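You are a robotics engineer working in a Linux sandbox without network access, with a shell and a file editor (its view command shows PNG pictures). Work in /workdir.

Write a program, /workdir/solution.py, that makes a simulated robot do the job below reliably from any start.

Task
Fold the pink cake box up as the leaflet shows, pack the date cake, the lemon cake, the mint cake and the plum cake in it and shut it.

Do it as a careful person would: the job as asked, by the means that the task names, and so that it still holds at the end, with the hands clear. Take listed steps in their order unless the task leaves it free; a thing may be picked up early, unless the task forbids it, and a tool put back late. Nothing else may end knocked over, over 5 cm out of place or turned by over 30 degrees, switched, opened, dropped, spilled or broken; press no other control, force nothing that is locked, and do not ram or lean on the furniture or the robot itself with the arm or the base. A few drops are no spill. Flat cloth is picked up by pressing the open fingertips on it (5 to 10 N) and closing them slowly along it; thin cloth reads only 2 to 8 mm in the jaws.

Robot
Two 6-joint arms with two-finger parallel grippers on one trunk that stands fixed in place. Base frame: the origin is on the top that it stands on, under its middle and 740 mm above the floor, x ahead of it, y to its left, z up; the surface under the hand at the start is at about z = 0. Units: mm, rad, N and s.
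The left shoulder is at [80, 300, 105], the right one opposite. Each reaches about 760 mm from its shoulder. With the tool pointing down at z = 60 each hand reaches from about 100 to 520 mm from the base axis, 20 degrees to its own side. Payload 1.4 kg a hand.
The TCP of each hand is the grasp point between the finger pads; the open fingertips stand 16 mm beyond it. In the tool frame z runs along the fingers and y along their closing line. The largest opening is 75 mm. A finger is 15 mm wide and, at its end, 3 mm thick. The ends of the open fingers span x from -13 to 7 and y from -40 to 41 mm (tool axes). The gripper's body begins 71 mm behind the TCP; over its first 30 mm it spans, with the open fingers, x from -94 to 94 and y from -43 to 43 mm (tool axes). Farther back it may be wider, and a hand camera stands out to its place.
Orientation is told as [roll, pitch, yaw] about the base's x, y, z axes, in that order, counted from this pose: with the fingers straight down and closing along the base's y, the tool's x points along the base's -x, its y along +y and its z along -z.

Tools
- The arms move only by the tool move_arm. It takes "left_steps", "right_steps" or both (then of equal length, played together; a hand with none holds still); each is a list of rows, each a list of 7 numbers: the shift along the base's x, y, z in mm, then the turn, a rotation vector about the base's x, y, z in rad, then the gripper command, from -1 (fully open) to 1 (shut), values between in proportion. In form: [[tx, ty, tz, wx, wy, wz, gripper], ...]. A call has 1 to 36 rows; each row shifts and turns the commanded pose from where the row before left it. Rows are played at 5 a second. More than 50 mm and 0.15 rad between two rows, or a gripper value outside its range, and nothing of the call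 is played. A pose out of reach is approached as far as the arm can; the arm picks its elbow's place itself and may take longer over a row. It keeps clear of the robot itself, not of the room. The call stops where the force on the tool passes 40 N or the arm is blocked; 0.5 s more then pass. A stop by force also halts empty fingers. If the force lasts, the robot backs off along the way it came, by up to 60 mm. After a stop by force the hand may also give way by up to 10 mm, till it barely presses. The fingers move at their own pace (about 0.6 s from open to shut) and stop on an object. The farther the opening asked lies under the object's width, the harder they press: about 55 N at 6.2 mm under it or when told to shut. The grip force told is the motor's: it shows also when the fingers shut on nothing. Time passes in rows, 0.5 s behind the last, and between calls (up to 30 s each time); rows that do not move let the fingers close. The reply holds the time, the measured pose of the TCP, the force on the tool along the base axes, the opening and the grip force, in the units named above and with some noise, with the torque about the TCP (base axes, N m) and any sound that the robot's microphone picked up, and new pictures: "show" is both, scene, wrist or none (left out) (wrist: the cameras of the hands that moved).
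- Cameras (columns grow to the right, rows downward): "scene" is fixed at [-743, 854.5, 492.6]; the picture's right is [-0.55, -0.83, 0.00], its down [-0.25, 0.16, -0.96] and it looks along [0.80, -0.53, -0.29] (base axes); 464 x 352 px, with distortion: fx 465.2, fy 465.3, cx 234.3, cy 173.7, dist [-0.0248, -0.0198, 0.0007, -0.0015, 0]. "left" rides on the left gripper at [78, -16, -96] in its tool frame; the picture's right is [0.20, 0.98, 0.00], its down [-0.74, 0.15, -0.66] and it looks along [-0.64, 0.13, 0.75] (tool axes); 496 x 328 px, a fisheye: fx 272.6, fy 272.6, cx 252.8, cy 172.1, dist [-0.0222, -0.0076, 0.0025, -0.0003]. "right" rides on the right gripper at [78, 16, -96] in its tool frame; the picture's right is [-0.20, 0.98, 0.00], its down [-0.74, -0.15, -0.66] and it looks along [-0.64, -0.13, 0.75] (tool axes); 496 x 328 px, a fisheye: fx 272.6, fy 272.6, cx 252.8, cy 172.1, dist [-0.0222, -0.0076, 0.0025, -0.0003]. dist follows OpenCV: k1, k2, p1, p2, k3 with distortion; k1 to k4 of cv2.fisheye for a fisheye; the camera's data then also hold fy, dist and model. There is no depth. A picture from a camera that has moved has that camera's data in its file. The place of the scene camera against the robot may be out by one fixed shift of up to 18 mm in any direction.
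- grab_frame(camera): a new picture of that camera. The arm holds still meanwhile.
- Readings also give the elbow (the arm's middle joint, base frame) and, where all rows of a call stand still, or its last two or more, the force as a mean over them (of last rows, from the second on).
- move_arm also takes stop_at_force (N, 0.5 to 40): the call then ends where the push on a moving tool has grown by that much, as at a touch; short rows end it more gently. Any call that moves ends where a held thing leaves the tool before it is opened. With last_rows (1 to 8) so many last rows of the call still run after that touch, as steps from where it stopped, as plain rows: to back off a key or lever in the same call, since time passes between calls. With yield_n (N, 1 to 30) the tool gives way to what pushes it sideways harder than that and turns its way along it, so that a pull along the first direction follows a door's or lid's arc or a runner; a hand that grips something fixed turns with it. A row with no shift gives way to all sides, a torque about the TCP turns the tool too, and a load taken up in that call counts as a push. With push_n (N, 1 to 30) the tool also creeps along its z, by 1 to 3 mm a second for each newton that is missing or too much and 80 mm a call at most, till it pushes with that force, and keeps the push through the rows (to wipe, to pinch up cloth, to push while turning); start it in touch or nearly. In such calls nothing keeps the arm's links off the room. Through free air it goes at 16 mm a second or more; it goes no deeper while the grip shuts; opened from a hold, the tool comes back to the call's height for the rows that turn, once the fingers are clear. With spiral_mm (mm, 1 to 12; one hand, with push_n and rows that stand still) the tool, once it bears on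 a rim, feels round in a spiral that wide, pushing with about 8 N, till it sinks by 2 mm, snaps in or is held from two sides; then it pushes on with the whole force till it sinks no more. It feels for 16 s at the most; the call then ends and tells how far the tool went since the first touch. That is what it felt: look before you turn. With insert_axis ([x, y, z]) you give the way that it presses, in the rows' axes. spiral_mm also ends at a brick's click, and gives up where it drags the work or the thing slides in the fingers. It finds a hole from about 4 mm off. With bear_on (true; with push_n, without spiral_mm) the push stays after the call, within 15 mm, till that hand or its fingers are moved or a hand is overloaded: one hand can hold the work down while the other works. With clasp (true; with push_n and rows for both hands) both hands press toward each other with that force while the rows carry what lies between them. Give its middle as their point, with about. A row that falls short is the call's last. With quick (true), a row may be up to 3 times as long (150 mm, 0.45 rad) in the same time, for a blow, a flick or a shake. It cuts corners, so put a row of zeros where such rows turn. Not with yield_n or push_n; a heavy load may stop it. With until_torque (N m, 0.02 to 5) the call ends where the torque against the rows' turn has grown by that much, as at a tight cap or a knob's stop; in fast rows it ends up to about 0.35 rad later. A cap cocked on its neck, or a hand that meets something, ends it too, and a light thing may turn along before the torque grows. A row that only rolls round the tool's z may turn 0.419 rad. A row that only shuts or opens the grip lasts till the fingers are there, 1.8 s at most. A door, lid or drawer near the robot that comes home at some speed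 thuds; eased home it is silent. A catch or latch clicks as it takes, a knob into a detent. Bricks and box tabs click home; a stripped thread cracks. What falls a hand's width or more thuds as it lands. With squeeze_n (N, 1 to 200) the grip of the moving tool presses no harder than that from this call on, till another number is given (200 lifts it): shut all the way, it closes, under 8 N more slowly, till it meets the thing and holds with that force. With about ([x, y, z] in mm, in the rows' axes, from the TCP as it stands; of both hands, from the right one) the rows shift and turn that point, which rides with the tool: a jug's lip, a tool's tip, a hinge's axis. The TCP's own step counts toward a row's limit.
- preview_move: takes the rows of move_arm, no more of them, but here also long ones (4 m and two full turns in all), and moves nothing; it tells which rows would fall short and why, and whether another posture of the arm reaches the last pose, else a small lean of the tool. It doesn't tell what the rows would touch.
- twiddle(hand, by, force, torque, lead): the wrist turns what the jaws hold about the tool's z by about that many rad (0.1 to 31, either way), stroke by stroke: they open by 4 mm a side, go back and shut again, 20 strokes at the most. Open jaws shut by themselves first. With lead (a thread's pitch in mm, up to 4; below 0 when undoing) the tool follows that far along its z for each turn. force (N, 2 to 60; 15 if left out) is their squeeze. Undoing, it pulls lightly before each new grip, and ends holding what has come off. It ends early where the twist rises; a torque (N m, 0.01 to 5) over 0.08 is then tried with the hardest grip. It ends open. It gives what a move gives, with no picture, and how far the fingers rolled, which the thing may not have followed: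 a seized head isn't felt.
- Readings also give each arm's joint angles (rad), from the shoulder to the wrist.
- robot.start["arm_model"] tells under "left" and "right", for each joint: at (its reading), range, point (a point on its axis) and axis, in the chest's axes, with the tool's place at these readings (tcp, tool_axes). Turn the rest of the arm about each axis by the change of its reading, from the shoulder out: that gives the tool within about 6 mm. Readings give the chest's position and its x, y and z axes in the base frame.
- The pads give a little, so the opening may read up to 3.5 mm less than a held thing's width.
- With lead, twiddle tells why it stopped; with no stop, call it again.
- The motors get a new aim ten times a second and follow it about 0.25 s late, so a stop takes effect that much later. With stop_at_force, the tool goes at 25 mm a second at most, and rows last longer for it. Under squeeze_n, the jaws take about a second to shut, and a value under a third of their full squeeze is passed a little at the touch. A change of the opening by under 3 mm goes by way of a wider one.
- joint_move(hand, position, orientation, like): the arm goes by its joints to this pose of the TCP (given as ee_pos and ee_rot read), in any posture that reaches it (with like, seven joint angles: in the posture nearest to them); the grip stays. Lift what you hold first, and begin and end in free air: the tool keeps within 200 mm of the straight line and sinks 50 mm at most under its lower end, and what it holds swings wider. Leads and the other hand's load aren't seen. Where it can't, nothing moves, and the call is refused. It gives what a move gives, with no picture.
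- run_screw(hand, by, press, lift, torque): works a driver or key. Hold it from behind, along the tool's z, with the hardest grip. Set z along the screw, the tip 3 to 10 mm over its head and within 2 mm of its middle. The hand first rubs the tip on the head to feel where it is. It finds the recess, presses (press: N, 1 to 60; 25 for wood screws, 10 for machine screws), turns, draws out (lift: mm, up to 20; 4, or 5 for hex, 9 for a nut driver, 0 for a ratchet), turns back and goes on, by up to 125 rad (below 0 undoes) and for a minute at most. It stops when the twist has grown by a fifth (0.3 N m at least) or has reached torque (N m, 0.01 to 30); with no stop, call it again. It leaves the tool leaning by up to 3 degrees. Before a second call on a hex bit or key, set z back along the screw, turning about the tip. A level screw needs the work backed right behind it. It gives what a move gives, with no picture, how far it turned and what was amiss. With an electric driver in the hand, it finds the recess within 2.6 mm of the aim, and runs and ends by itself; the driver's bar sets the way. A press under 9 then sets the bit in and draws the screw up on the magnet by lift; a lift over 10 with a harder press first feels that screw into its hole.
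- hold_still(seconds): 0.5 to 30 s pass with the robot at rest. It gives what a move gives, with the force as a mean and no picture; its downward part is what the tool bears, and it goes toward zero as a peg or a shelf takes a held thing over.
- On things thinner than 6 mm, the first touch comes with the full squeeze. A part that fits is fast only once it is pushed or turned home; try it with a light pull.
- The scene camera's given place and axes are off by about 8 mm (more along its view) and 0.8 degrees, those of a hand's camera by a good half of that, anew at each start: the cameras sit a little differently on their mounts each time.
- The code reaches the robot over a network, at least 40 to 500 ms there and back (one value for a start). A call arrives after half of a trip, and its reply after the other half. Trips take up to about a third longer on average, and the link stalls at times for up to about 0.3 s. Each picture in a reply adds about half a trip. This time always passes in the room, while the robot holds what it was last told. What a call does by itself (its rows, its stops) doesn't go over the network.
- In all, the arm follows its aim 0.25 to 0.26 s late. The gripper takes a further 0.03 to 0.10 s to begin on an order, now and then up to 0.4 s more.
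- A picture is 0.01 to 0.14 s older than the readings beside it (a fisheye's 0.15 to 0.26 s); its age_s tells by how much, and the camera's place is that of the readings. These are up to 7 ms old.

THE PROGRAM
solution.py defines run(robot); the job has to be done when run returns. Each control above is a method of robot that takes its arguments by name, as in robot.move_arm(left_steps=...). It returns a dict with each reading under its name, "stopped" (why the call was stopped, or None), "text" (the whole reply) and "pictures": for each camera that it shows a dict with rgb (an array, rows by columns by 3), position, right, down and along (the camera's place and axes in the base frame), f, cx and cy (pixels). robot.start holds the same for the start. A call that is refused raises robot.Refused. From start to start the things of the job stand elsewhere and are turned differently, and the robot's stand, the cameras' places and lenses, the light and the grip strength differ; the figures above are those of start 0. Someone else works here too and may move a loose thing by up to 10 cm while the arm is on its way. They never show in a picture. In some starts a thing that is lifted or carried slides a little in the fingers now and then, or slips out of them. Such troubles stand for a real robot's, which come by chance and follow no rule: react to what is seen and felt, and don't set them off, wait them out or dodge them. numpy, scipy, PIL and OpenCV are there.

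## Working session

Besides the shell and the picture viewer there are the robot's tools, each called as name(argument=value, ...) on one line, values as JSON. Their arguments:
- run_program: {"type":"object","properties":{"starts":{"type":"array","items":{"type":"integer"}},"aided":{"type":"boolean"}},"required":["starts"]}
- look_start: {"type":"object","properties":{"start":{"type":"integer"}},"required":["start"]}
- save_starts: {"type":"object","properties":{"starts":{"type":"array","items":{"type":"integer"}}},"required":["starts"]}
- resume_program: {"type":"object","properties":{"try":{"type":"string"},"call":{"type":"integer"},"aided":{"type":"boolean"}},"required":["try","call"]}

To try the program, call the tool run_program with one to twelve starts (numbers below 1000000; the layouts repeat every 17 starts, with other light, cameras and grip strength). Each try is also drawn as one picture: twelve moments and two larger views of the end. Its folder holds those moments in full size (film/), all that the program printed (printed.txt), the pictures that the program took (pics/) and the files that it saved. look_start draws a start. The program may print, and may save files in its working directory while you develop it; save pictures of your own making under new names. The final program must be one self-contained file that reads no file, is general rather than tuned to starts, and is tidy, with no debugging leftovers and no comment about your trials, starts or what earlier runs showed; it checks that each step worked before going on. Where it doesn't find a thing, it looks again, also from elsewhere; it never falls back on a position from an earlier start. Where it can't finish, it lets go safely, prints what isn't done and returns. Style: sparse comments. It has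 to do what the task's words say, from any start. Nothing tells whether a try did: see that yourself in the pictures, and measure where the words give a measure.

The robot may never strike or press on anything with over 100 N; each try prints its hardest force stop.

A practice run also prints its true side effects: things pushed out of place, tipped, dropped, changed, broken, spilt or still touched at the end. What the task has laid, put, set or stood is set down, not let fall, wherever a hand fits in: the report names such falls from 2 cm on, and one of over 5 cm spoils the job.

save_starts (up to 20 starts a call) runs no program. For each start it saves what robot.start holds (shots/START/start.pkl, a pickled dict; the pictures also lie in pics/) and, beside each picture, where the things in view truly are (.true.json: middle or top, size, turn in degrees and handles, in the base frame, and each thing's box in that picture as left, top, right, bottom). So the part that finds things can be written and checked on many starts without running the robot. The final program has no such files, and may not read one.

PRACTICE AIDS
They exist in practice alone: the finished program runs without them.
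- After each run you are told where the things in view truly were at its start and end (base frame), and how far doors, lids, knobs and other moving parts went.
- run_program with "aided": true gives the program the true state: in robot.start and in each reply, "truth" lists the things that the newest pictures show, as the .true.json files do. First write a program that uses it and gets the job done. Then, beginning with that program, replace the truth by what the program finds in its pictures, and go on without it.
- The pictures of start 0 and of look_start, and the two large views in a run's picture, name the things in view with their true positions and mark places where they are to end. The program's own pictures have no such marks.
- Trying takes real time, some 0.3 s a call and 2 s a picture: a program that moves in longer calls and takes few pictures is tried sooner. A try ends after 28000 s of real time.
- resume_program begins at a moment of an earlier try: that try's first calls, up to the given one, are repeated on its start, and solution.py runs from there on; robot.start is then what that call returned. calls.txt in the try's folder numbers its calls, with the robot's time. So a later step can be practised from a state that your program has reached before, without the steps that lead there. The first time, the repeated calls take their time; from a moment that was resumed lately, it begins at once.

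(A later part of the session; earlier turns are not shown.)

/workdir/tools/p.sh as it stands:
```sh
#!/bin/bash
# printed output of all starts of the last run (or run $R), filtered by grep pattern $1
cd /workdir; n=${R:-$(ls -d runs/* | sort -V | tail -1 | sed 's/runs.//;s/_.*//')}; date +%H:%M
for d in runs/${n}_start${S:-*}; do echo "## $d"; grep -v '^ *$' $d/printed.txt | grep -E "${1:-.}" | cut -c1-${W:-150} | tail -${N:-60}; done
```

```bash
cd /workdir && R=132 S=340 N=900 W=170 tools/p.sh | tail -40
```

```text
   #393 see r 0.45 h1.8 (395,9,-17)
   #395 see r 0.30 h2.8 (395,9,-17)
   #397 see r 0.49 h6.0 (395,9,-17)
   #399 see r 0.57 h15.3 (395,9,-17)
   #401 see r 0.57 h21.1 (395,9,-17)
   #403 see r 0.47 h27.0 (395,9,-17)
  TROUBLE #404 the box is not seen plainly ['fold_back', 'begin', 'arrive', 'see', 'see']
   #409 see l 0.81 h6.3 (398,17,-17) back 38~25 lid -1~12
   #411 see l 0.84 h0.2 (396,15,-17) back 35~1 lid -1~1
  plan fold_back 11s (396,15,-17) right 20 (40, 38) 0 -4 hold [30. 50.]
   #415 see r 0.50 h1.8 (396,15,-17)
   #417 see r 0.41 h2.9 (396,15,-17)
   #419 see r 0.43 h6.9 (396,15,-17)
   #421 see r 0.52 h15.0 (396,15,-17)
   #423 see r 0.58 h20.8 (396,15,-17)
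   #425 see r 0.50 h25.9 (396,15,-17)
  TROUBLE #426 the box is not seen plainly ['fold_back', 'begin', 'arrive', 'see', 'see']
   #431 see l 0.85 h1.1 (399,22,-17) back 33~2 lid -0~5
   #433 see l 0.78 h0.2 (399,22,-16) back 33~1 lid 0~1
  plan fold_back 10s (399,22,-16) right 20 (52, 52) 0 -2 hold [ 5. 50.]
   #437 see r 0.70 h0.3 (391,24,-18)
   #441 see r 0.90 h1.0 (400,26,-17) back 83~3
   #443 see r 0.75 h0.3 (402,25,-16) back 88~1
 again fold_back back #443 t1298 cpu253 
DONE fold_back back #443 t1298 cpu253 {'back': 88, 'lid': 15, 'tuck': 74, 'bear+': 88, 'wing+': 91, 'bear-': 94, 'wing-': 92}
   #446 see l 0.84 h0.5 (403,24,-16)
   #446 cake date (524,262,43) z9 
   #446 cake lemon (454,205,38) z10 
   #446 cake mint (512,136,42) z9 
   #446 cake plum (579,195,33) z11 
END  traceback.extract_stack()[-3].name + ' %.0fs' % (time.process_time() - t), plan); return plan
                                    ~~~~~~~~~~~^^^^^^^^^
  File "solution.py", line 1938, in arrange
    better = plan_elsewhere(self.room, self.B, task, self.rng, self.angles)
  File "solution.py", line 1143, in plan_elsewhere
    hopes = scores.max((1, 2)) - toll[i:i + 120]
            ~~~~~~~~~~^^^^^^^^
    return umr_maximum(a, axis, None, out, keepdims, initial, where)
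ValueError: zero-size array to reduction operation maximum which has no identity
```

```bash
cd /workdir && cat src/job.py
```

```text
# crease: the angle that it must keep, how far it is bent for that at first and at most
BENDS = {'side+': (76, 133, 138), 'side-': (76, 133, 138), 'wing+': (88, 153, 166), 'wing-': (88, 153, 166), 'tuck': (66, 126, 136)}
TRAY = 'front', 'top', 'inner', 'side+', 'side-', 'fear+', 'fear-'


class Job(Survey):
    """Each step does one piece of its work and looks at the result; it returns True once nothing is left to do."""

    def __init__(self, robot):
        super().__init__(robot)
        self.tops, self.packed = {name: top for name, (_, top, _) in BENDS.items()}, {}
        self.rounds, self.pinches, self.pushes, self.raised, self.spurned = 0, 0, 0, False, []
        ears = 'fear+', 'fear-', 'bear+', 'bear-'
        self.steps = [(what, step, name) for what, step, names in (
            ('folding the sides up', Job.fold_flap, ('side+', 'side-')), ('folding the ears in', Job.fold_ear, ears),
            ('rolling the front wall in', Job.fold_front, ('front',)), ("folding the lid's wings and flap up", Job.fold_flap, ('wing+', 'wing-', 'tuck')),
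            ('raising the back wall', Job.fold_back, ('back',)), ('packing the cakes', Job.pack, (1, 2, 3, 4)),
            ('putting the cake board back', Job.restore, ('board',)), ('shutting the lid', Job.shut, ('lid',))) for name in names]

    def work(self):
        while self.steps:
            what, step, name = self.steps[0]
            try:
                self.achieve(step, name)
            except Trouble as trouble:
                if step is not Job.restore:
                    raise
                print(f'Not done: {what} ({trouble}).')
                self.withdraw()
            del self.steps[0]

    def achieve(self, step, name):
        trouble, self.setbacks, self.spurned = None, 0, []
        for self.rounds in range(10):
            try:
                if trouble:
                    self.recover(name)
                    trouble = None
                if step(self, name):
                    return
                self.setbacks += self.rounds > 0
            except Trouble as error:
                trouble, self.setbacks = error, self.setbacks + 1
        raise trouble or Trouble('the card does not stay as it is folded')

    def withdraw(self):
        """Lets go of everything and lifts both hands clear."""
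        for arm in sorted(self.arms.values(), key=lambda arm: arm is self.holding):
            arm.laden = False
            self.retreat(arm, 0 if arm.opening < 1 else min(arm.opening + 25, WIDE))
        self.holding = None
        for arm in self.arms.values():
            with suppress(Trouble):
                self.park(arm)

    def recover(self, name):
        self.withdraw()
        arm = self.arms[nearer_side(self.B[:3, 3])]
        if name == 'front' and self.pinches:
            return self.see_front(arm)
        expected = {name: (self.angles[name], 25)} if name in PANELS and name not in self.belief.fixed else {}
        if name == 'front':
            self.belief.suspect(front=90, top=85, inner=95)
        elif name == 'back':
            expected.update(lid=(self.angles['lid'], 12))
        elif name == 'lid':
            expected.update(back=(55, 20), lid=(35, 25), tuck=(self.angles['tuck'], 12))
        self.after(arm, 15, **expected)

    def after(self, arm, shift=4, **expected):
        """Looks at what a piece of work has done; expected: crease -> (angle, doubt)."""
        self.belief.suspect()
        self.belief.stir(shift, creases=2)
        for name, (angle, doubt) in expected.items():
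            self.belief.expect(name, angle, doubt)
        return self.see(arm, *[name for name in expected if expected[name][1] > 8])

    def nudge(self, arm, H, down, against):
        """Brings a pad against a flat panel's edge; returns the crease's frame as the finger has felt it."""
        self.approach(arm, down.placed(H))
        arm.follow(down.placed(H))
        H = pose(np.clip(arm.miss[2], -8, 8) * Z) @ H
        arm.follow(against.placed(H))
        return pose(np.clip(arm.miss, -8, 8)) @ H

    def pry(self, name):
        w, middle, _ = FLAPS[name]
        arm, (R, push) = self.begin(pry_task(name, self.angles, self.spurned))
        start = self.B
        for _ in range(3):
            H = self.nudge(arm, self.B @ crease(name, middle), *nudge_way(w, R, push))
            arm.follow(pry_way(w, R, push).placed(H))
            self.after(arm, **{name: (20, 20)}, **({'top': (8, 10)} if name == 'front' else {}))
            if self.gapes(name) or apart(start, self.B, 150) > 25:
                return
        if self.angles[name] < 10:
            self.spurned.append(R)

    def gapes(self, name):
        if name == 'front':
            return front_edge(*self.front_state())[2] > 28 or self.front_state()[1] > 60
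        return FLAPS[name][0] * np.sin(min(self.angles[name], 90) * DEG) > 17

    def sweep(self, name, top):
        w, middle, _ = FLAPS[name]
        arm, R = self.begin(sweep_task(name, self.angles, top))
        H = self.B @ crease(name, middle)
        (stages, back), extra = sweep_way(w, R, self.angles[name], top), 0
        for stage in stages:
            arm.follow(stage.placed(H, extra))
            extra = extra + arm.settle()
        arm.wait(6)
        arm.follow(back.placed(H))
        ears = {ear: (self.angles[ear] - 3, 8) for ear in PANELS if PANELS[ear][0] == name}
        self.after(arm, **{name: (0.6 * top, 20)}, **ears)

    def fold_flap(self, name):
        least, _, most = BENDS[name]
        if self.angles[name] >= least - self.setbacks:
            return True
        if not self.gapes(name):
            self.pry(name)
        if self.gapes(name):
            self.sweep(name, self.tops[name])
            if self.angles[name] > least - 25:
                self.tops[name] = min(self.tops[name] + np.clip((least + 4 - self.angles[name]) / 0.6, 0, 18), most)

    def fold_ear(self, name):
        side = PANELS[name][0]
        if self.angles[name] > (60 if name[0] == 'f' else 87) - self.setbacks:
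            return True
        arm, style = self.begin(ear_task(name, self.angles))
        there, back = ear_way(name, *style)
        self.insist(arm, there.placed(self.B), squeeze_n=28)
        arm.wait(5)
        self.insist(arm, back.placed(self.B))
        self.after(arm, 10, **{name: (0.58 * style[2], 20), side: (self.angles[side], 6)})

    def front_state(self):
        return self.angles['front'], self.angles['top'] + self.angles['inner']

    @property
    def clicked(self):
        return sum(arm.clicks for arm in self.arms.values()) >= 2

    def front_shut(self):
        return all(self.front_state() > vec(75, 150))

    def fold_front(self, name):
        if self.front_shut() and (self.clicked or self.pinches > 2):
            for part in TRAY:
                self.belief.expect(part, 90, 0.5)
            return True
        if self.front_shut():
            arm, style = self.begin(front_task(lambda *style: joined(straddle_way(*style), seat_way(*style)), self.angles, ('base', 'lid')))
            if self.see_front(arm):
                self.approach(arm, straddle_way(*style).placed(self.B @ crease(name)))
            if self.front_shut():
                arm.follow(straddle_way(*style).placed(self.B @ crease(name)))
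                self.lock_front(arm, style, self.B @ crease(name))
            return
        if not self.gapes(name):
            self.pry(name)
        if self.gapes(name):
            self.roll_front()

    def see_front(self, arm):
        self.belief.suspect(front=50, top=50, inner=55)
        return self.after(arm, front=(90, 20), top=(85, 8), inner=(95, 8 if self.clicked else 20), **dict.fromkeys(('fear+', 'fear-'), (90, 8)))

    def roll_front(self):
        front, bend = self.front_state()
        broken = all(self.front_state() > BROKEN - self.setbacks)

        def whole(*style):
            first = [roll_way(*style, front, bend)] if broken else [crimp_way(*style, front, bend), roll_way(*style, 35, 38)]
            return joined(*first, *fork_way(*style), seat_way(*style))

        arm, style = self.begin(front_task(whole, self.angles, ('base', 'lid') if broken else ('base',)))
        if not broken:
            self.insist(arm, crimp_way(*style, front, bend).placed(self.B @ crease('front')), squeeze_n=28)
            self.after(arm, front=(35, 12), top=(38, 15))
            if any(self.front_state() < BROKEN):
                return
            self.approach(arm, roll_way(*style, *self.front_state()).placed(self.B @ crease('front')))
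        H = self.B @ crease('front')
        roll = roll_way(*style, *self.front_state())
        arm.clicks = arm.other.clicks = self.pinches = 0
        for part, sprung in ('front', 50), ('top', 55), ('inner', 20):
            self.belief.expect(part, sprung, 20)
        self.insist(arm, roll.placed(H), squeeze_n=200)
        if self.clicked:
            self.retreat(arm, WIDE, 90)
            return self.see_front(arm)
        arm.wait(30)
        for inward in 27, 32, 29:
            over, down = fork_way(*style, inward)
            self.insist(arm, over.placed(H))
            if arm.miss[2] < 5:
                self.insist(arm, down.placed(H))
                break
            self.insist(arm, roll[-2:-1].placed(H))
        self.lock_front(arm, style, H)

    def lock_front(self, arm, style, H):
        if arm.tip()[2] > 27:
            raise Trouble('the jaws sit on the front wall')
        self.pinches += 1
        close, _, leave = pinch_way(*style)
        for harder in 0, 1 + 4 * self.pinches:
            self.insist(arm, close.placed(H), squeeze_n=200)
            for _ in range(3):
                if arm.opening > 10.5:
                    self.insist(arm, joined(fork_way(*style)[1][-1:], close).placed(H))
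            squeeze = 6 if self.clicked else 6 + harder
            self.insist(arm, joined(pinch_way(*style, squeeze)[1], leave[:2]).placed(H), squeeze_n=squeeze)
            if self.clicked:
                break
        self.insist(arm, joined(leave[2:], seat_way(*style)).placed(H), squeeze_n=200)
        self.see_front(arm)

    def fold_back(self, name):
        if self.closure > 42 - self.setbacks and (self.raised or self.setbacks > 5):
            return True
        if self.closure < 17:
            for wing in 'wing+', 'wing-':
                if self.angles[wing] < 83 and not self.rounds:
                    self.sweep(wing, self.tops[wing])
            arm, style = self.begin(tilt_task(self.angles))
            (there, back), expected = tilt_way(*style), dict(back=(0.6 * style[1] - 12, 12), lid=(0, 3))
        else:
            arm, style = self.begin(raise_task(self.angles))
            (there, back), expected, self.raised = raise_way(style, self.angles), dict(back=(45, 12), lid=(12, 8)), True
        self.insist(arm, there.placed(self.B), squeeze_n=200)
        arm.wait(7)
        self.insist(arm, back.placed(self.B))
        self.after(arm, 10, **expected)

    @property
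    def cakes(self):
        return {name: self.B @ self.packed[name] if name in self.packed else self.room.cakes[name] for name in FLAVOURS}

    def glance(self, arm):
        """A new picture; if it should show the box and does not, the box is sought first."""
        sight, here = self.snap(arm), Way(points=[arm.at])
        self.belief.stir(2)
        if self.belief.update(sight) < 0.45 and norm(apply(inv(self.B), arm.tip())[:2]) < 130:
            self.see(arm)
            self.approach(arm, here)
            return self.snap(arm)
        return sight

    def spot_cakes(self, arm, sought):
        """Notes where the cakes in a new picture lie; returns the sought one's pose as seen, or None."""
        def search(name, reach):
            C, (share,) = locate(name, [sight], self.belief, seeds(self.cakes[name][:3, 3], reach, 10, (0, 45)), (6, 6, 3, 0.3))
            return share + 0.17 * (name == sought and reach == 30), turned_like(C, self.cakes[name])

        sight, found = self.glance(arm), {}
        camera = self.belief.camera(sight)
        for name, last in self.cakes.items():
            due = name not in self.packed and sight.shows(sight.view.project(apply(last, 30 * CORNERS), camera), 200).all()
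            share, C = search(name, 30)
            if share < (0.55 if name == sought else 0.35 if due else -1):
                share, C = max((share, C), search(name, 350 if name == sought else 130), key=lambda find: find[0])
            if share > 0.35:
                if norm(C[:2, 3] - last[:2, 3]) < 12:
                    C[:3, :3] = blend(last, C, 0.6)[:3, :3]
                found[name] = C
                self.note_cake(name, C, C[:3, 3] + CAKE * Z - camera[:3, 3])
        return found.get(sought)

    def note_cake(self, name, C, ray=-Z):
        inside = np.abs(apply(inv(self.B), C[:3, 3])[:2]).max() < 66
        support = CARD if inside else BOARD[2] * (self.room.from_board(C[:3, 3] * (1, 1, 0)) < 0)
        lies = C[2, 3] < support + 14
        C = pose((support - C[2, 3]) * lies * (ray / ray[2] if inside else Z)) @ C
        for table in self.packed, self.room.cakes:
            table.pop(name, None)
        if inside and lies:
            self.packed[name] = inv(self.B) @ C
        else:
            self.room.cakes[name] = C

    def find_cake(self, name):
        """Looks for a cake where it was last, then elsewhere."""
        last, box, board = (T[:3, 3] for T in (self.cakes[name], self.B, self.room.board))
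        for target in last, (box + last) / 2, box, board, *(last + 90 * ring(4)):
            arm = self.arms[nearer_side(target)]
            with suppress(Trouble):
                self.look_at(arm, target + CAKE * Z)
            if self.spot_cakes(arm, name) is not None:
                return
        raise Trouble(f'the {name} cake is not to be seen')

    def pack(self, count):
        astray = [name for name, C in self.packed.items() if under_flaps(C) > 2 * self.setbacks]
        if len(self.packed) >= count and not astray:
            return True
        self.let_go()
        name = min(astray or self.room.cakes, key=lambda name: min(norm(self.cakes[name][:3, 3] - foot) for foot in FOOT.values()))
        if self.rounds == 0 and count == 1 or self.setbacks > 1 and not astray:
            self.find_cake(name)
            with suppress(Stuck):
                self.arrange(pack_task(self.room, self.angles))
        while True:
            others = [T for other, T in self.cakes.items() if other != name]
            plan = plan_packing(self.room, self.cakes[name], others)
            if plan:
                return self.carry(name, *plan)
            self.bring_nearer(name)

    def bring_nearer(self, name):
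        """Pushes the board until a cake that lies too far off can be grasped, and the others too if that is as easy."""
        def cost(board):
            return sum(remoteness(side, board @ C) * (0.7 + (other == name)) for other, C in aboard.items()) + misplacement(board, room.home, 0.6) ** 2 / 250

        room, side = self.room, nearer_side(self.room.board[:3, 3])
        if name in self.packed or self.cakes[name][2, 3] < 5 or self.pushes > 11:
            raise Trouble(f'the {name} cake cannot be reached')
        if not self.pushes:
            room.home = room.board = self.find_board(room.board)
        aboard = {other: inv(room.board) @ C for other, C in room.cakes.items() if C[2, 3] > 5}
        self.push_board(cost)

    def restore(self, _):
        if misplacement(self.room.board, self.room.home) < 20 + 3 * self.setbacks:
            return True
        if not self.rounds:
            self.room.board = self.find_board(self.room.board)
        self.push_board(lambda board: misplacement(board, self.room.home, 0.6))

    def push_board(self, cost):
        arm = self.arms[nearer_side(self.room.board[:3, 3])]
        way = plan_push(self.room, arm.side, cost)
        self.pushes += 1
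        self.clear_for(arm.side, way)
        self.approach(arm, way)
        try:
            arm.follow(way[:3])
            arm.follow(way[3:])
        except Trouble:
            self.retreat(arm, 0)
        self.room.move_board(self.find_board(blend(self.room.board, way.style, 0.8)))
        for name in list(self.room.cakes):
            self.find_cake(name)

    def find_board(self, guess):
        arm, sights = self.arms[nearer_side(guess[:3, 3])], []
        for aside in 0 * X, *(40 * ring(3)):
            self.look_at(arm, guess[:3, 3] + aside, (130, 190))
            sights.append(self.snap(arm))
            board, shares = locate('board', sights, self.belief, seeds(guess[:3, 3], 120, 10, range(0, 90, 10)), (6, 6, 0, 0.05))
            if shares.sum() > 0.2 + 0.12 * len(sights):
                return turned_like(board, guess)
        raise Trouble('the cake board is not to be seen')

    def reach_for(self, arm, name, way):
        """Goes to where a way begins and looks; returns how the cake lies against the plan, or None if that is too far off."""
        planned = self.cakes[name]
        self.clear_for(arm.side, way)
        self.approach(arm, way)
        C = self.spot_cakes(arm, name)
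        if C is None:
            self.find_cake(name)
        elif apart(C, planned, CAKE[0]) < 30:
            C[2, 3] = planned[2, 3] + np.clip(0.5 * (C[2, 3] - planned[2, 3]), -4, 4)
            for skew in 0, 7 * DEG, 14 * DEG:
                shift = C @ flat(0, 0, np.clip(wrap(heading(planned) - heading(C)), -skew, skew)) @ inv(planned)
                if inverse(arm.side, shift @ way.poses()[0])[1] > -0.06:
                    return shift

    def carry(self, name, side, place, pick, drop):
        arm, grasp, B = self.arms[side], inv(pick) @ self.cakes[name], self.B
        above = [Way(points=[waypoint(lifted(side, T), 62 if name in self.packed else WIDE)]) for T in (pick, drop)]
        shift = self.reach_for(arm, name, joined(*above))
        if shift is None:
            return
        pick = shift @ pick
        tip, top = apply(pick, TIP), apply(lifted(side, pick), TIP)
        arm.follow(above[0][:].to((tip + top) / 2, R=pick[:3, :3]).to(tip, speed=8).to(opening=52).to(shut=True).to().to().to().to()[1:], squeeze_n=20)
        if not 46 < arm.opening < 62:
            raise Trouble(f'the {name} cake was missed')
        arm.laden = True
        try:
            arm.follow(Way(pick[:3, :3]).to(top, speed=12))
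            self.approach(arm, above[1])
            sight, held = self.glance(arm), arm.T @ grasp
            if apart(B, self.B, 60) > 20:
                raise Trouble('the box has moved')
            seen, (share,) = locate(name, [sight], self.belief, seeds(held[:3, 3], 8, 8, [heading(held) / DEG]), (4, 4, 4, 0.05))
            slid = np.clip(seen[:3, 3] - held[:3, 3], -15, 15) * (share > 0.15)
            place, drop = (self.B @ inv(B) @ T for T in (place, pose(-slid) @ drop))
            outward = self.B[:3, :2] @ np.sign((inv(self.B) @ place)[:2, 3])
            if not any(self.lower(arm, pose(aside * outward) @ drop) for aside in (0, 5, 9)):
                raise Trouble(f'something lies under the {name} cake')
            self.release(arm)
            self.note_cake(name, place)
        except Trouble:
            if arm.opening > 40 and arm.laden:
                arm.follow(Way(points=[waypoint(lifted(side, arm.T), 52)]))
                self.approach(arm, above[0])
                self.lower(arm, pick)
                self.release(arm)
            arm.laden = False
            self.retreat(arm, WIDE, 80)
        self.find_cake(name)

    @staticmethod
    def lower(arm, T):
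        """Sets a held cake down; returns whether it got all the way."""
        tip = apply(T, TIP)
        arm.follow(Way(T[:3, :3], 52).to(tip + 25 * Z, speed=12).to(tip, 3 * T[2, 2] ** 3 * Z, speed=6).to())
        return arm.miss[2] < 9

    @staticmethod
    def release(arm):
        arm.laden = False
        top = apply(lifted(arm.side, tool_pose(arm.at)), TIP)
        arm.follow(Way(points=[arm.at]).to(opening=arm.opening + 7.5).to().to().to(top, speed=12)[1:])

    @property
    def closure(self):
        return self.angles['back'] + self.angles['lid']

    def shut(self, name):
        """One hand brings the lid over and keeps it from springing back until it stays shut by itself."""
        plan = self.arrange(shut_task(self.angles))
        arm, style = self.arms[plan.side], plan.way.style
        self.clear_for(arm.side, plan.way.placed(self.B))
        waiting = plan.hold.placed(self.B)
        self.clear_for(arm.other.side, waiting)
        self.approach(arm.other, waiting)
        if not self.arrive(arm, plan.way):
            return
        ajar = self.closure < 167
        arm.follow(reach_behind(style, self.angles, 158 if ajar else self.closure).placed(self.B))
        self.holding, lag = arm, 0
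        if ajar:
            self.after(arm.other, back=(89, 2), lid=(66, 6))
            lag = 158 - self.closure
            if lag > 18:
                raise Trouble('the lid sticks')
        for _ in range(5):
            if not ajar or self.tuck_in(arm, push_way(style, 0, 164 + lag, 173 + lag, 4)):
                arm.follow(push_way(style, 0, 174 + lag, 180 + lag, 5.5).placed(self.B))
                arm.wait(12)
            down = 35 < arm.tip()[2] < 58
            arm.follow(push_way(style, 0, 160 + lag, 156 + lag).placed(self.B))
            arm.wait(15 if down else 1)
            for lid, tuck in (66, 60), (90, 85):
                self.belief.suspect(lid=lid, tuck=tuck)
            self.after(arm.other, lid=(90 if down else 68, 8), tuck=(85, 8) if down else (65, 12))
            if down and self.closure > 175 - self.setbacks:
                self.withdraw()
                self.belief.suspect(back=52, lid=52, tuck=70)
                self.after(arm.other, back=(88, 8), lid=(92, 9))
                return self.closure > 173 - self.setbacks
            ajar = self.closure < 167
        raise Trouble('the flap does not stay in')

    def tuck_in(self, arm, push):
        """The other hand leads the lid's flap in behind the front wall; returns whether it is there."""
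        guide, state, sunk = arm.other, (self.closure - 90, self.angles['tuck']), False
        pusher = spheres(arm.side, np.vstack([arm.q, arm.reckon(arm.command), inverse(arm.side, push.placed(self.B).poses())[0]]), 0)
        grip = best_help(self.room, guide.side, self.B, guide_offers(*state, spurned=self.spurned), pusher[:, None])[1].style
        over, _, leave = (way.placed(self.B) for way in guide_way(grip, *state))
        self.approach(guide, over)
        try:
            self.insist(guide, over, squeeze_n=20)
            for pinch in 118, 130, 140:
                if not sunk:
                    self.insist(guide, guide_way(grip, *state, pinch)[1].placed(self.B))
                    sunk = guide.miss[2] < 10
            if sunk:
                with suppress(Barred):
                    arm.follow(push.placed(self.B))
            self.insist(guide, leave)
        except Barred:
            self.spurned.append(grip[1:])
            self.insist(guide, over[1::-1])
        if sunk:
            self.belief.suspect(lid=78, tuck=62)
            self.belief.suspect(lid=66)
            if self.after(guide, lid=(84, 8), tuck=(93, 8)):
                self.approach(guide, over)
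        return sunk and self.closure > 168 and self.angles['tuck'] > 78
```

```bash
cd /workdir && cat src/plan.py && cat src/cakes.py
```

```text
class Task:
    """A piece of work on the box: ways for the working hand to choose from, and spots where the other may hold it down."""

    def __init__(self, ways, states, spots=None, press=(0, 0, -12), spot_costs=0.0):
        self.ways, self.states, self.spots, self.press, self.spot_costs = ways, states, spots, vec(*press), spot_costs
        self.helpers, self.sides, self.keep_free = [], SIGN, []
        self.points = np.unique(np.vstack([rim_points(angles) for angles in states]), axis=0)

    def room_at(self, room, B):
        p = apply(B, self.points[self.points[:, 2] > 20])
        return np.min([room.for_box(B, self.points), *(norm(p - ball[:3]).min(-1, initial=np.inf) - ball[3] for ball in self.keep_free)], 0)


def ease(room, side, T, openings, forces, at_cakes=False):
    """How well (mm) an arm gets through rows of poses while it exerts the forces; its spheres, as they stand and as commanded."""
    q, reach = inverse(side, T)
    margin, P = 200 * reach.min(-1), np.zeros(T.shape[:-2] + (2, len(RADII), 3))
    ok = margin > 0
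    if ok.any():
        q, T = q[ok], T[ok]
        tips = T[..., :3, 3] + T[..., :3, :3] @ TIP
        J = jacobian(side, q, tips)[..., :3]
        bend = dot(J, np.broadcast_to(forces, ok.shape + tips.shape[1:])[ok][..., None, :]) / STIFFNESS
        aim = q + (1 + UNREAD_GIVE) * bend - room.belief.offsets(side)
        real, commanded = spheres(side, q, openings), spheres(side, aim, openings) + RECKONED[side] - FOOT[side]
        P[ok] = np.stack([real, commanded], -3)
        spare = np.minimum(q + bend - Q_LO, Q_HI - q - bend).min(-1)
        margin[ok] = np.min([200 * reach[ok], 200 * spare + 15, 300 * (0.44 - np.hypot(bend[..., 1:4].sum(-1), bend[..., 4])),
                             3 * (98 - norm((J * bend[..., None]).sum(-2))), *room.gaps(real, True)[:-1 if at_cakes else None],
                             (from_body(commanded[..., :-10, :]) - RADII[:-10]).min(-1) - 3,
                             np.where(tips[..., 2] < 10, -room.beyond(tips, room.firm), np.inf)], (0, -1))
    return margin, P


def way_ease(room, side, B, way, at_cakes=False):
    keys = way.keys()
    forces = np.array([w['force'] for w in keys.points])
    return ease(room, side, B[..., None, :, :] @ keys.poses(), keys.openings(), forces @ np.swapaxes(B[..., :3, :3], -1, -2), at_cakes)


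def pointing(side, p, tilt, sway=0, roll=0):
    """Tool poses with the fingertip at points p, tilted away from the arm's foot and swayed sideways (degrees)."""
    out = p - FOOT[side]
    T = flat(0, 0, np.arctan2(out[..., 1], out[..., 0]))
    turns = Rotation.from_euler('YXZ', np.stack(np.broadcast_arrays(-tilt, sway, roll), -1), degrees=True)
    T[..., :3, :3], T[..., :3, 3] = T[..., :3, :3] @ turns.as_matrix() @ DOWN, p
    return T @ pose(-TIP)


HOLDS = [(tilt, sway, roll) for tilt in (14, 27, 38, 0, -12) for sway in (0, 20, -20) for roll in (0, 80, -80)]
ENOUGH = 25.0


def best_hold(room, side, B, task, other):
    """The best pose in which an arm holds the box down beside the other arm's spheres."""
    T = np.concatenate([pointing(side, apply(B, task.spots), *hold) for hold in HOLDS])
    above = pose(60 * Z) @ T
    margin, P = ease(room, side, np.stack([T, above], 1), 0, vec(B[:3, :3] @ task.press, 0 * Z))
    ok = margin > 0
    if not ok.any():
        return margin.max(), None
    T, P, lifted, margin = T[ok], P[ok, 0], P[ok, 1, 0], margin[ok]
    margin = np.min([margin, between_arms(P, other).min(-1), between_arms(lifted, other[0, 0])], 0)
    local = apply(inv(B), P[:, 0])
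    for angles in task.states:
        margin = np.minimum(margin, (from_panels(local, angles, raised_panels(angles)) - RADII).min(-1) + 8)
    awkward = np.concatenate([np.full(len(task.spots), ((tilt - 10) / 10) ** 2 + abs(sway) / 7 + abs(roll) / 50) + task.spot_costs
                              for tilt, sway, roll in HOLDS])[ok]
    best = np.argmax(np.minimum(margin, ENOUGH) - awkward)
    return margin[best], T[best]


def best_help(room, side, B, ways, other):
    """The best of the ways in which an arm may lend a hand beside the other arm's spheres."""
    margin, P = ease(room, side, B @ np.array([way.poses() for way in ways]), 55, 0 * Z)
    ok = margin > 0
    margin[ok] = np.minimum(margin[ok], between_arms(P[ok, :, 0], other[:, 0]).min(-1) + 5)
    best = np.argmax(np.minimum(margin, ENOUGH) - np.array([way.cost for way in ways]) + 100 * (margin > 0) + 100 * ok)
    return margin[best], ways[best]


def options(room, B, task):
    """For each place of the box, the scores of all (side, way) pairs."""
    clear = task.room_at(room, B) + 8
    scores = np.full((len(B), 2, len(task.ways)), -np.inf)
    for i, side in enumerate(SIGN):
        limit = clear
        if task.spots is not None:
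            far = norm((apply(B, task.spots) - FOOT[OTHER[side]])[..., :2])
            limit = np.minimum(clear, np.minimum(610 - far, far - 140).max(-1))
        ok = (limit > 0) & (side in task.sides)
        for k, way in enumerate(task.ways):
            scores[ok, i, k] = np.minimum(np.minimum(way_ease(room, side, B[ok], way)[0], limit[ok]), ENOUGH) - way.cost
    return scores


class Plan:
    def __init__(self, score=-np.inf, B=None, side=None, way=None, hold=None):
        self.score, self.B, self.side, self.way, self.hold = score, B, side, way, hold


def plan_at(room, B, task, scores=None, floor=-10.0, tries=8):
    scores = options(room, B[None], task)[0] if scores is None else scores
    best = Plan()
    for index in np.argsort(-scores, None)[:tries]:
        score, side, way = scores.flat[index], list(SIGN)[index // len(task.ways)], task.ways[index % len(task.ways)]
        if score <= max(best.score, floor, -way.cost):
            continue
        hold = None
        if task.spots is not None:
            worker = way_ease(room, side, B[None], way)[1][0]
            margin, hold = best_help(room, OTHER[side], B, task.helpers, worker) if task.helpers else best_hold(room, OTHER[side], B, task, worker)
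            score = min(score, margin - way.cost) if margin > 0 else -np.inf
        if score > best.score:
            best = Plan(score, B, side, way, hold)
    return best


def places_near(B, rng, turning, n=6000):
    """Other places for the box, the nearest first, and the effort to get there."""
    shift = rng.normal(size=(n, 3)) * (1, 1, 0.006 * turning) * rng.uniform(15, 130, (n, 1))
    effort = norm(shift[:, :2]) + 200 * np.abs(shift[:, 2])
    shift, pivot = shift[np.argsort(effort)], pose(-80 * X)
    return B @ pivot @ flat(*shift.T) @ inv(pivot), np.sort(effort)


def plan_elsewhere(room, B, task, rng, angles):
    places, effort = places_near(B, rng, max(angles['side+'], angles['side-']) > 55)
    ok = np.concatenate([task.room_at(room, some) for some in np.array_split(places, 20)]) > 0
    places, toll = places[ok], effort[ok] / 25
    best, worth = Plan(), -np.inf
    for i in range(0, len(places), 120):
        if worth > ENOUGH - 3 - toll[i] - i * max(len(task.ways), 60) / 2400:
            break
        scores = options(room, places[i:i + 120], task)
        hopes = scores.max((1, 2)) - toll[i:i + 120]
        for k in np.argsort(-hopes)[:5]:
            if hopes[k] > worth and plan_slide(room, B, places[i + k], angles).way:
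                plan = plan_at(room, places[i + k], task, scores[k], worth + toll[i + k], 3)
                if plan.score - toll[i + k] > worth:
                    best, worth = plan, plan.score - toll[i + k]
    return best


def slide_path(B0, B1, spot):
    a, b, turn = apply(B0, spot), apply(B1, spot), wrap(heading(B1) - heading(B0))
    s = np.linspace(0, 1, int(norm(b - a) / 25 + abs(turn) / 0.12) + 2)
    return flat(*(a + s[:, None] * (b - a)).T[:2], heading(B0) + s * turn) @ pose(-spot * (1, 1, 0))


DRAG = 10.0


def drag_holds(B, side, angles):
    """Tool poses in the box's frame from which it can be slid: jaws on a raised side, or else fingertips on a flat panel."""
    grips = [pose(crease(name, along)[:3, 3] + (33 if angles['back'] > 15 else 27) * Z, crease(name)[:3, :3] @ lean(t, flip, pitch)) @ pose(-TIP)
             for name in ('side+', 'side-') if angles[name] > 55
             for along, (t, pitch), flip in product((0, -35, 35), ((4, 0), (4, -20), (4, 20), (4, -38)), (0, 1))]
    if grips:
        return np.array(grips), True
    spots = apply(B, [(x, y, CARD) for x in (40, 0, -40, -180, -216, -255) for y in (0, 35, -35)])
    return inv(B) @ np.concatenate([pointing(side, spots, tilt) for tilt in (14, 27, 0)]), False


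def plan_slide(room, B0, B1, angles):
    """An arm and its way to slide the box from one place to another."""
    path, best, wide = slide_path(B0, B1, -40 * X), Plan(), 34 if angles['back'] > 15 else 50
    clear = room.for_box(path, rim_points(angles))
    if clear.min() < min(clear[0], 4) - 2:
        return best
    for side in SIGN:
        local, gripped = drag_holds(path[len(path) // 2], side, angles)
        T = np.concatenate([path @ local[:, None], pose(60 * Z) @ path[[0, -1]] @ local[:, None]], 1)
        margin, P = ease(room, side, T, wide, -DRAG * Z * (not gripped))
        others = [name for name in raised_panels(angles) if not (gripped and ('side' in name or 'ear' in name and angles[name] < 20))]
        margin = np.minimum(margin, (from_panels(apply(inv(B0), P[:, 0, 0]), angles, others) - RADII).min(-1) + 4)
        scores = np.minimum(margin, ENOUGH) - 10 * (1 + local[:, 2, 2])
        k = scores.argmax()
        if margin[k] > 3 and scores[k] > best.score:
            tips = T[k, :-2, :3, 3] + T[k, :-2, :3, :3] @ TIP
            way = Way(T[k, 0, :3, :3], wide).to(tips[0] + 60 * Z).to(tips[0] + 15 * Z)
            if gripped:
                way.to(tips[0], speed=10).to(opening=12).to(opening=3, shut=True).to().to()
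                for tip, R in zip(tips, T[k, :, :3, :3]):
                    way.to(tip + 2 * Z, R=R, speed=12)
                way.to(tips[-1]).to().to(opening=wide, shut=False).to()
            else:
                pull = 0.6 * DRAG * unit(tips[-1] - tips[0])
                way.to(tips[0], -DRAG * Z, speed=6)
                for tip, R in zip(tips[1:], T[k, 1:, :3, :3]):
                    way.to(tip, pull - DRAG * Z, R=R, speed=12)
                way.to(force=pull - DRAG * Z).to(force=-DRAG * Z).to()
            best = Plan(scores[k], B1, side, way.to(tips[-1] + 60 * Z, speed=30))
    return best


def find_route(gaps, start, goal, rng):
    """Postures that lead from start to goal in straight joint moves, as clear of things as can be."""
    def judge(routes):
        s = np.linspace(0, 1, 11)[:, None]
        q = routes[:, :-1, None] + s * (routes[:, 1:, None] - routes[:, :-1, None])
        q = q.reshape(len(routes), -1, 6)
        away = [norm((q - end) * JOINT_SWEEP)[..., None] for end in (start, goal)]
        need = np.minimum(np.minimum(ends[0] + 0.12 * away[0], ends[1] + 0.12 * away[1]) - 3, ENOUGH)
        return np.maximum(need - gaps(q), 0).max((1, 2)), norm(np.diff(routes, axis=1) * JOINT_SWEEP).sum(-1)

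    ends = gaps(np.array([start, goal]))
    best = np.linspace(start, goal, 5)
    lack = judge(best[None])[0][0]
    if lack <= 0:
        return best[[0, -1]], 0
    for spread in 0.25, 0.6, 0.9, 0.4, 0.25, 0.15, 0.08, 0.05:
        noise = rng.normal(size=(70, 5, 6)) * rng.uniform(0, 1, (70, 5, 1)) + rng.normal(size=(70, 1, 6))
        noise[0] = noise[:, 0] = noise[:, -1] = 0
        routes = best + noise * spread * rng.uniform(0.2, 1, (70, 1, 1)) * (0.5, 0.8, 0.8, 0.8, 0.4, 0.5)
        routes[:, 1:-1] = np.clip(routes[:, 1:-1], ROUTE_LO, ROUTE_HI)
        lacks, lengths = judge(routes)
        k = np.argmin(60 * lacks + lengths)
        best, lack = routes[k], lacks[k]
    return best, lack


JOINT_SWEEP = vec(350, 350, 350, 220, 160, 70)
ROUTE_LO, ROUTE_HI = vec(-2.4, -0.9, 0.55, -0.6, 0.6, -2.0), vec(2.4, 1.6, 2.9, 1.5, 2.55, 2.0)


SLOTS = np.array([pose((sx * (32 + dx) - 3, sy * (32 + dy), CARD)) for sx, sy, dx, dy in product((1, -1), (1, -1), (0, 6), (0, 6))])
# tilt of the hand; place of the fingertips ahead of the cake's middle and above its bottom
GRIPS = np.array([(0, 0, 7), (12, 2, 8), (22, 3, 9), (30, 4, 9.5), (36, 5, 10), (41, 3, 11), (46, 1, 12), (50, 0, 13), (50, -7, 13), (52, -11, 14)])
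GRASPS = np.array([[flat(0, 0, k * np.pi / 2) @ pose((x, 0, z), rot(-tilt * DEG * Y) @ DOWN) @ pose(-TIP) for k in range(4)] for tilt, x, z in GRIPS])
GRIP_COSTS = GRIPS[:, 0] / 10 - np.minimum(GRIPS[:, 1], 0) / 2
SKEWS = vec(0, 8, -8, 15, -15)


def lifted(side, T):
    """Tool poses above grasps; far out they lie nearer to the arm's foot."""
    out, T = (T[..., :3, 3] - FOOT[side]) * (1, 1, 0), T.copy()
    T[..., :3, 3] += 66 * Z - out * np.interp(norm(out), (570, 630), (0, 0.038))[..., None]
    return T


def nearer_side(p):
    return min(SIGN, key=lambda side: norm(p - FOOT[side]))


def turned_like(C, model):
    """The one of a square thing's four like poses that is turned most like the model."""
    return C @ flat(0, 0, np.round((heading(model) - heading(C)) / (np.pi / 2)) * np.pi / 2)


def under_flaps(C):
    """How far a packed cake reaches to where the lid's wings and flap come down."""
    x, y, _ = apply(C, 22 * CORNERS).T
    return max(x.max() - 64, np.abs(y).max() - 65)


def best_grasps(room, side, places, others):
    """For each place of a cake and each tilt: how easy the best grasp is, and the tool's pose in it."""
    B, angles = room.belief.box(room.belief.x)
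    T = places[:, None, None] @ GRASPS
    margin, P = ease(room, side, np.stack([T, lifted(side, T)], -3), 56, 0 * Z, True)
    ok = margin > 0
    P = P[ok][..., 0, :, :]
    gaps = np.min([from_panels(apply(inv(B), P), angles, raised_panels(angles)), from_cakes(P, others), room.from_board(P)], 0) - RADII
    gaps[..., :FINGERS] += 14
    margin[ok] = np.minimum(np.minimum(margin[ok], gaps.min((-1, -2))), ENOUGH)
    return margin.max(-1), np.take_along_axis(T, margin.argmax(-1)[..., None, None, None], 2)[:, :, 0]


def free_spots(room, side, others):
    """Places on the table or the board where an arm can set a cake down for a new grasp."""
    B, angles = room.belief.box(room.belief.x)
    spots = np.array([flat(*FOOT[side][:2], az) @ pose(r * X) for r in range(280, 631, 25) for az in np.arange(-1.6, 1.6, 25 / r)])
    p = spots[:, :3, 3]
    inset = BOARD[0] - np.abs(apply(inv(room.board), p)).max(-1)
    p[inset > 0, 2] = BOARD[2]
    gaps = [from_panels(apply(inv(B), p), angles, PANELS) - 10, from_cakes(p, others), np.maximum(room.from_board(p), inset + 18), from_body(p),
            from_leaflet(p, room.leaflet), -room.beyond(p, room.firm)]
    return spots[np.min(gaps, 0) > 50]


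def plan_carry(room, side, C, places, others, worth):
    """Score, arm, place and the two tool poses with which a cake is best carried to one of the places."""
    if not len(places):
        return -np.inf,
    (here, picks), (there, drops) = (best_grasps(room, side, spots, others) for spots in (C[None], places))
    margin = np.minimum(here, there)
    scores = np.where(margin > 2, np.minimum(margin, 18) - GRIP_COSTS + worth[:, None], -np.inf)
    k, tilt = np.unravel_index(scores.argmax(), scores.shape)
    return scores[k, tilt], side, places[k], picks[0, tilt], drops[k, tilt]


def plan_packing(room, C, others):
    """How a cake gets into the box, or else to a place from where it can; None if it cannot be picked up."""
    slots = room.belief.box(room.belief.x)[0] @ SLOTS
    gap = from_cakes(slots[:, :3, 3], others) - CAKE[0]
    slots, worth = slots[gap > 2], (2 * np.minimum(gap, 9) - np.abs(SLOTS[:, :2, 3] + (3, 0)).sum(-1) + 66)[gap > 2]
    plans = [plan_carry(room, side, C, slots, others, worth) for side in SIGN]
    if max(plan[0] for plan in plans) < 4 and len(slots):
        ends = {side: best_grasps(room, side, slots, others)[0].max(0) for side in SIGN}
        for side in SIGN:
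            spots = free_spots(room, side, [C, *others])
            onward = np.max([np.minimum(best_grasps(room, taker, spots, others)[0], ends[taker]).max(-1) for taker in SIGN], 0)
            worth = np.minimum(onward, 20) - 30 - norm(spots[:, :3, 3] - C[:3, 3]) / 100
            skewed = C @ flat(0, 0, SKEWS * DEG)
            margins = best_grasps(room, side, skewed, others)[0]
            k = np.argmax(np.where(margins > 2, np.minimum(margins, 18) - GRIP_COSTS, -99).max(-1) - np.abs(SKEWS) / 3)
            plans.append(plan_carry(room, side, skewed[k], spots[onward > 6], others, worth[onward > 6]))
    score, *plan = max(plans, key=lambda plan: plan[0])
    return plan if score > -np.inf else None


def pack_task(room, angles):
    """The box has to lie where an arm reaches all its corners, and not in the way to the cakes."""
    side = nearer_side(room.board[:3, 3])
    ways = []
    for tilt, grasps in zip(GRIPS[:3, 0], GRASPS):
        for grasp in grasps:
            way = Way(grasp[:3, :3], 60)
            for slot, lift in product(SLOTS[::4], (0, 66 * Z)):
                way.to(apply(slot @ grasp, TIP) + lift)
            ways.append(way.offered(tilt))
    task = Task(clear_ways(ways, angles, set(PANELS) - set(carried('lid'))), [angles])
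    task.sides = side,
    for C in room.cakes.values():
        q, reach = inverse(side, np.array([pointing(side, apply(C, 10 * Z), tilt) for tilt in range(10, 75, 4)]))
        task.keep_free += list(np.c_[spheres(side, q[np.argmax(reach > 0.08)], WIDE), RADII + 15][FINGERS:])
    return task


POINTINGS = np.array([flat(0, 0, bearing * DEG) @ pose(R=rot(-tilt * DEG * Y) @ rot(roll * DEG * Z) @ DOWN) @ pose(-TIP)
                      for bearing, tilt, roll in product(range(0, 360, 12), (25, 35, 44, 51, 56, 60), (90, -90))])
FINGER_EDGES = np.array(list(product((0, 0.8), (0.2, -0.2), [1]))) @ np.swapaxes(POINTINGS[:, :3, :3], 1, 2)
# least and most overhang of the fingers, their weight on the edge (N), the board's radius of gyration, slants of the force
PUSH, HOOK = (-np.inf, 0.5, 2.1, 100, [0]), (1.4, 2.7, 3.8, 138, [0, 17, -17, 33, -33])


def board_track(point, force, gyration):
    lever = np.cross(point, force)[2]
    pivot = np.cross(Z, force) * gyration ** 2 / lever
    return np.array([turn_about(pivot, np.sign(lever) * length / norm(point - pivot) * Z) for length in range(0, 91, 15)])


def board_strokes(room, side):
    """Ways in which the shut fingers push the board by an edge, or hook over an edge and draw it; their style is its pose afterwards."""
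    def from_things(p):
        return np.minimum(from_panels(apply(inv(B), p), angles, PANELS), from_cakes(p, loose))

    B, angles = room.belief.box(room.belief.x)
    riders, loose = ([C for C in room.cakes.values() if (C[2, 3] > 5) == rides] for rides in (True, False))
    out = unit((room.board[:3, 3] - FOOT[side]) * (1, 1, 0))
    aside, rim = np.cross(Z, out), square(BOARD[0], (-66, -44, -22, 1, 22, 44, 66)) + (3 * Z, 0 * Z)
    for (least, most, weight, gyration, slants), (point, normal) in product((PUSH, HOOK), rim):
        overhang = (FINGER_EDGES @ normal / np.maximum(-FINGER_EDGES[..., 2], 0.01)).max(-1)
        holds = pose(point + 8 * normal) @ POINTINGS[(least < overhang) & (overhang < most)]
        landings = room.board @ pose(9 * normal) @ holds
        P = hand_spheres(room.board @ holds, 0, SIGN[side])
        gaps = np.minimum(from_cakes(P, riders), room.from_board(P) + 50 * (np.arange(P.shape[1]) < FINGERS)) + 5 - RADII[:-10]
        start = np.minimum(gaps.min(-1), 200 * inverse(side, landings)[1])
        holds, landings, start = holds[start > 1], landings[start > 1], start[start > 1]
        for slant in slants * bool(len(holds)):
            push = -rot(slant * DEG * Z) @ normal
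            boards = room.board @ board_track(point, push, gyration)
            T, forces = boards @ holds[:, None], boards[:, :3, :3] @ ((2.5 + 0.7 * weight) * push - weight * Z)
            margin, P = ease(room, side, T[:, :, None], 0, forces[:, None], True)
            margin[margin > 0] = np.minimum(margin[margin > 0], (from_things(P[margin > 0, 0, 0]) - RADII).min(-1))
            margin = np.minimum.accumulate(np.minimum(margin, start[:, None]), -1)
            edge = apply(boards, np.vstack([rim[:, 0], BOARD * CORNERS]))
            around = np.min([from_things(edge) - 15, from_leaflet(edge, room.leaflet) - 30, -30 - room.beyond(edge, room.table)], -1).T
            for last in np.nonzero((margin.max(0) > 1) & np.logical_and.accumulate((around > np.minimum(around[0] - 8, 0)).all(-1)))[0][1:]:
                k, drift = margin[:, last].argmax(), weight * (3 * out + aside * (aside @ forces[last]))
                yield stroke_way(side, landings[k], T[k, :last + 1], forces).offered(pose(drift) @ boards[last], 3 - min(margin[k, last], 15) / 5)


def stroke_way(side, landing, poses, forces):
    def up(T, height):
        return apply(T, TIP) + height * (Z - 0.27 * unit((T[:3, 3] - FOOT[side]) * (1, 1, 0)))

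    way = Way(landing[:3, :3]).to(up(landing, 45)).to(up(landing, 15)).to(up(landing, 0), -1.5 * Z, speed=4)
    for T, force in zip(poses, [forces[0] * (0.4, 0.4, 1), *forces[1:]]):
        way.to(up(T, 0), force, R=T[:3, :3], speed=6)
    return way.to(force=-Z).to(up(poses[-1], 45), speed=15)


def remoteness(side, cakes):
    """How far cakes lie beyond an easy grasp; one that is turned against the arm counts as farther."""
    out = cakes[..., :3, 3] - FOOT[side]
    return np.maximum(norm(out[..., :2]) + 6 * wrap(4 * (heading(cakes) - np.arctan2(out[..., 1], out[..., 0]))) ** 2 - 668, 0)


def misplacement(board, home, bias=0.0):
    """How far the board lies from its place; the bias makes light of its lying too near to the arm, which is easily undone."""
    shift, out = (board - home)[:2, 3], unit((home[:3, 3] - FOOT[nearer_side(home[:3, 3])])[:2])
    return np.hypot(norm(shift + bias * abs(shift @ out) * out), (1.6 + bias) * wrap(heading(board) - heading(home)) / DEG)


def plan_push(room, side, cost):
    """The stroke that, by itself or with one more, brings the board to where it costs least."""
    def price(way):
        return way.cost + cost(way.style)

    def outlook(way):
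        later = copy(room)
        later.move_board(way.style)
        return min(price(way), 8 + 0.15 * price(way) + 0.85 * min(map(price, board_strokes(later, side)), default=np.inf))

    ways, out = list(board_strokes(room, side)), room.board[:3, 3] - FOOT[side]
    if not ways:
        raise Trouble('the cake board cannot be moved')
    return min({*sorted(ways, key=price)[:6], *sorted(ways, key=lambda way: way.style[:3, 3] @ out)[:18:2]}, key=outlook)
```

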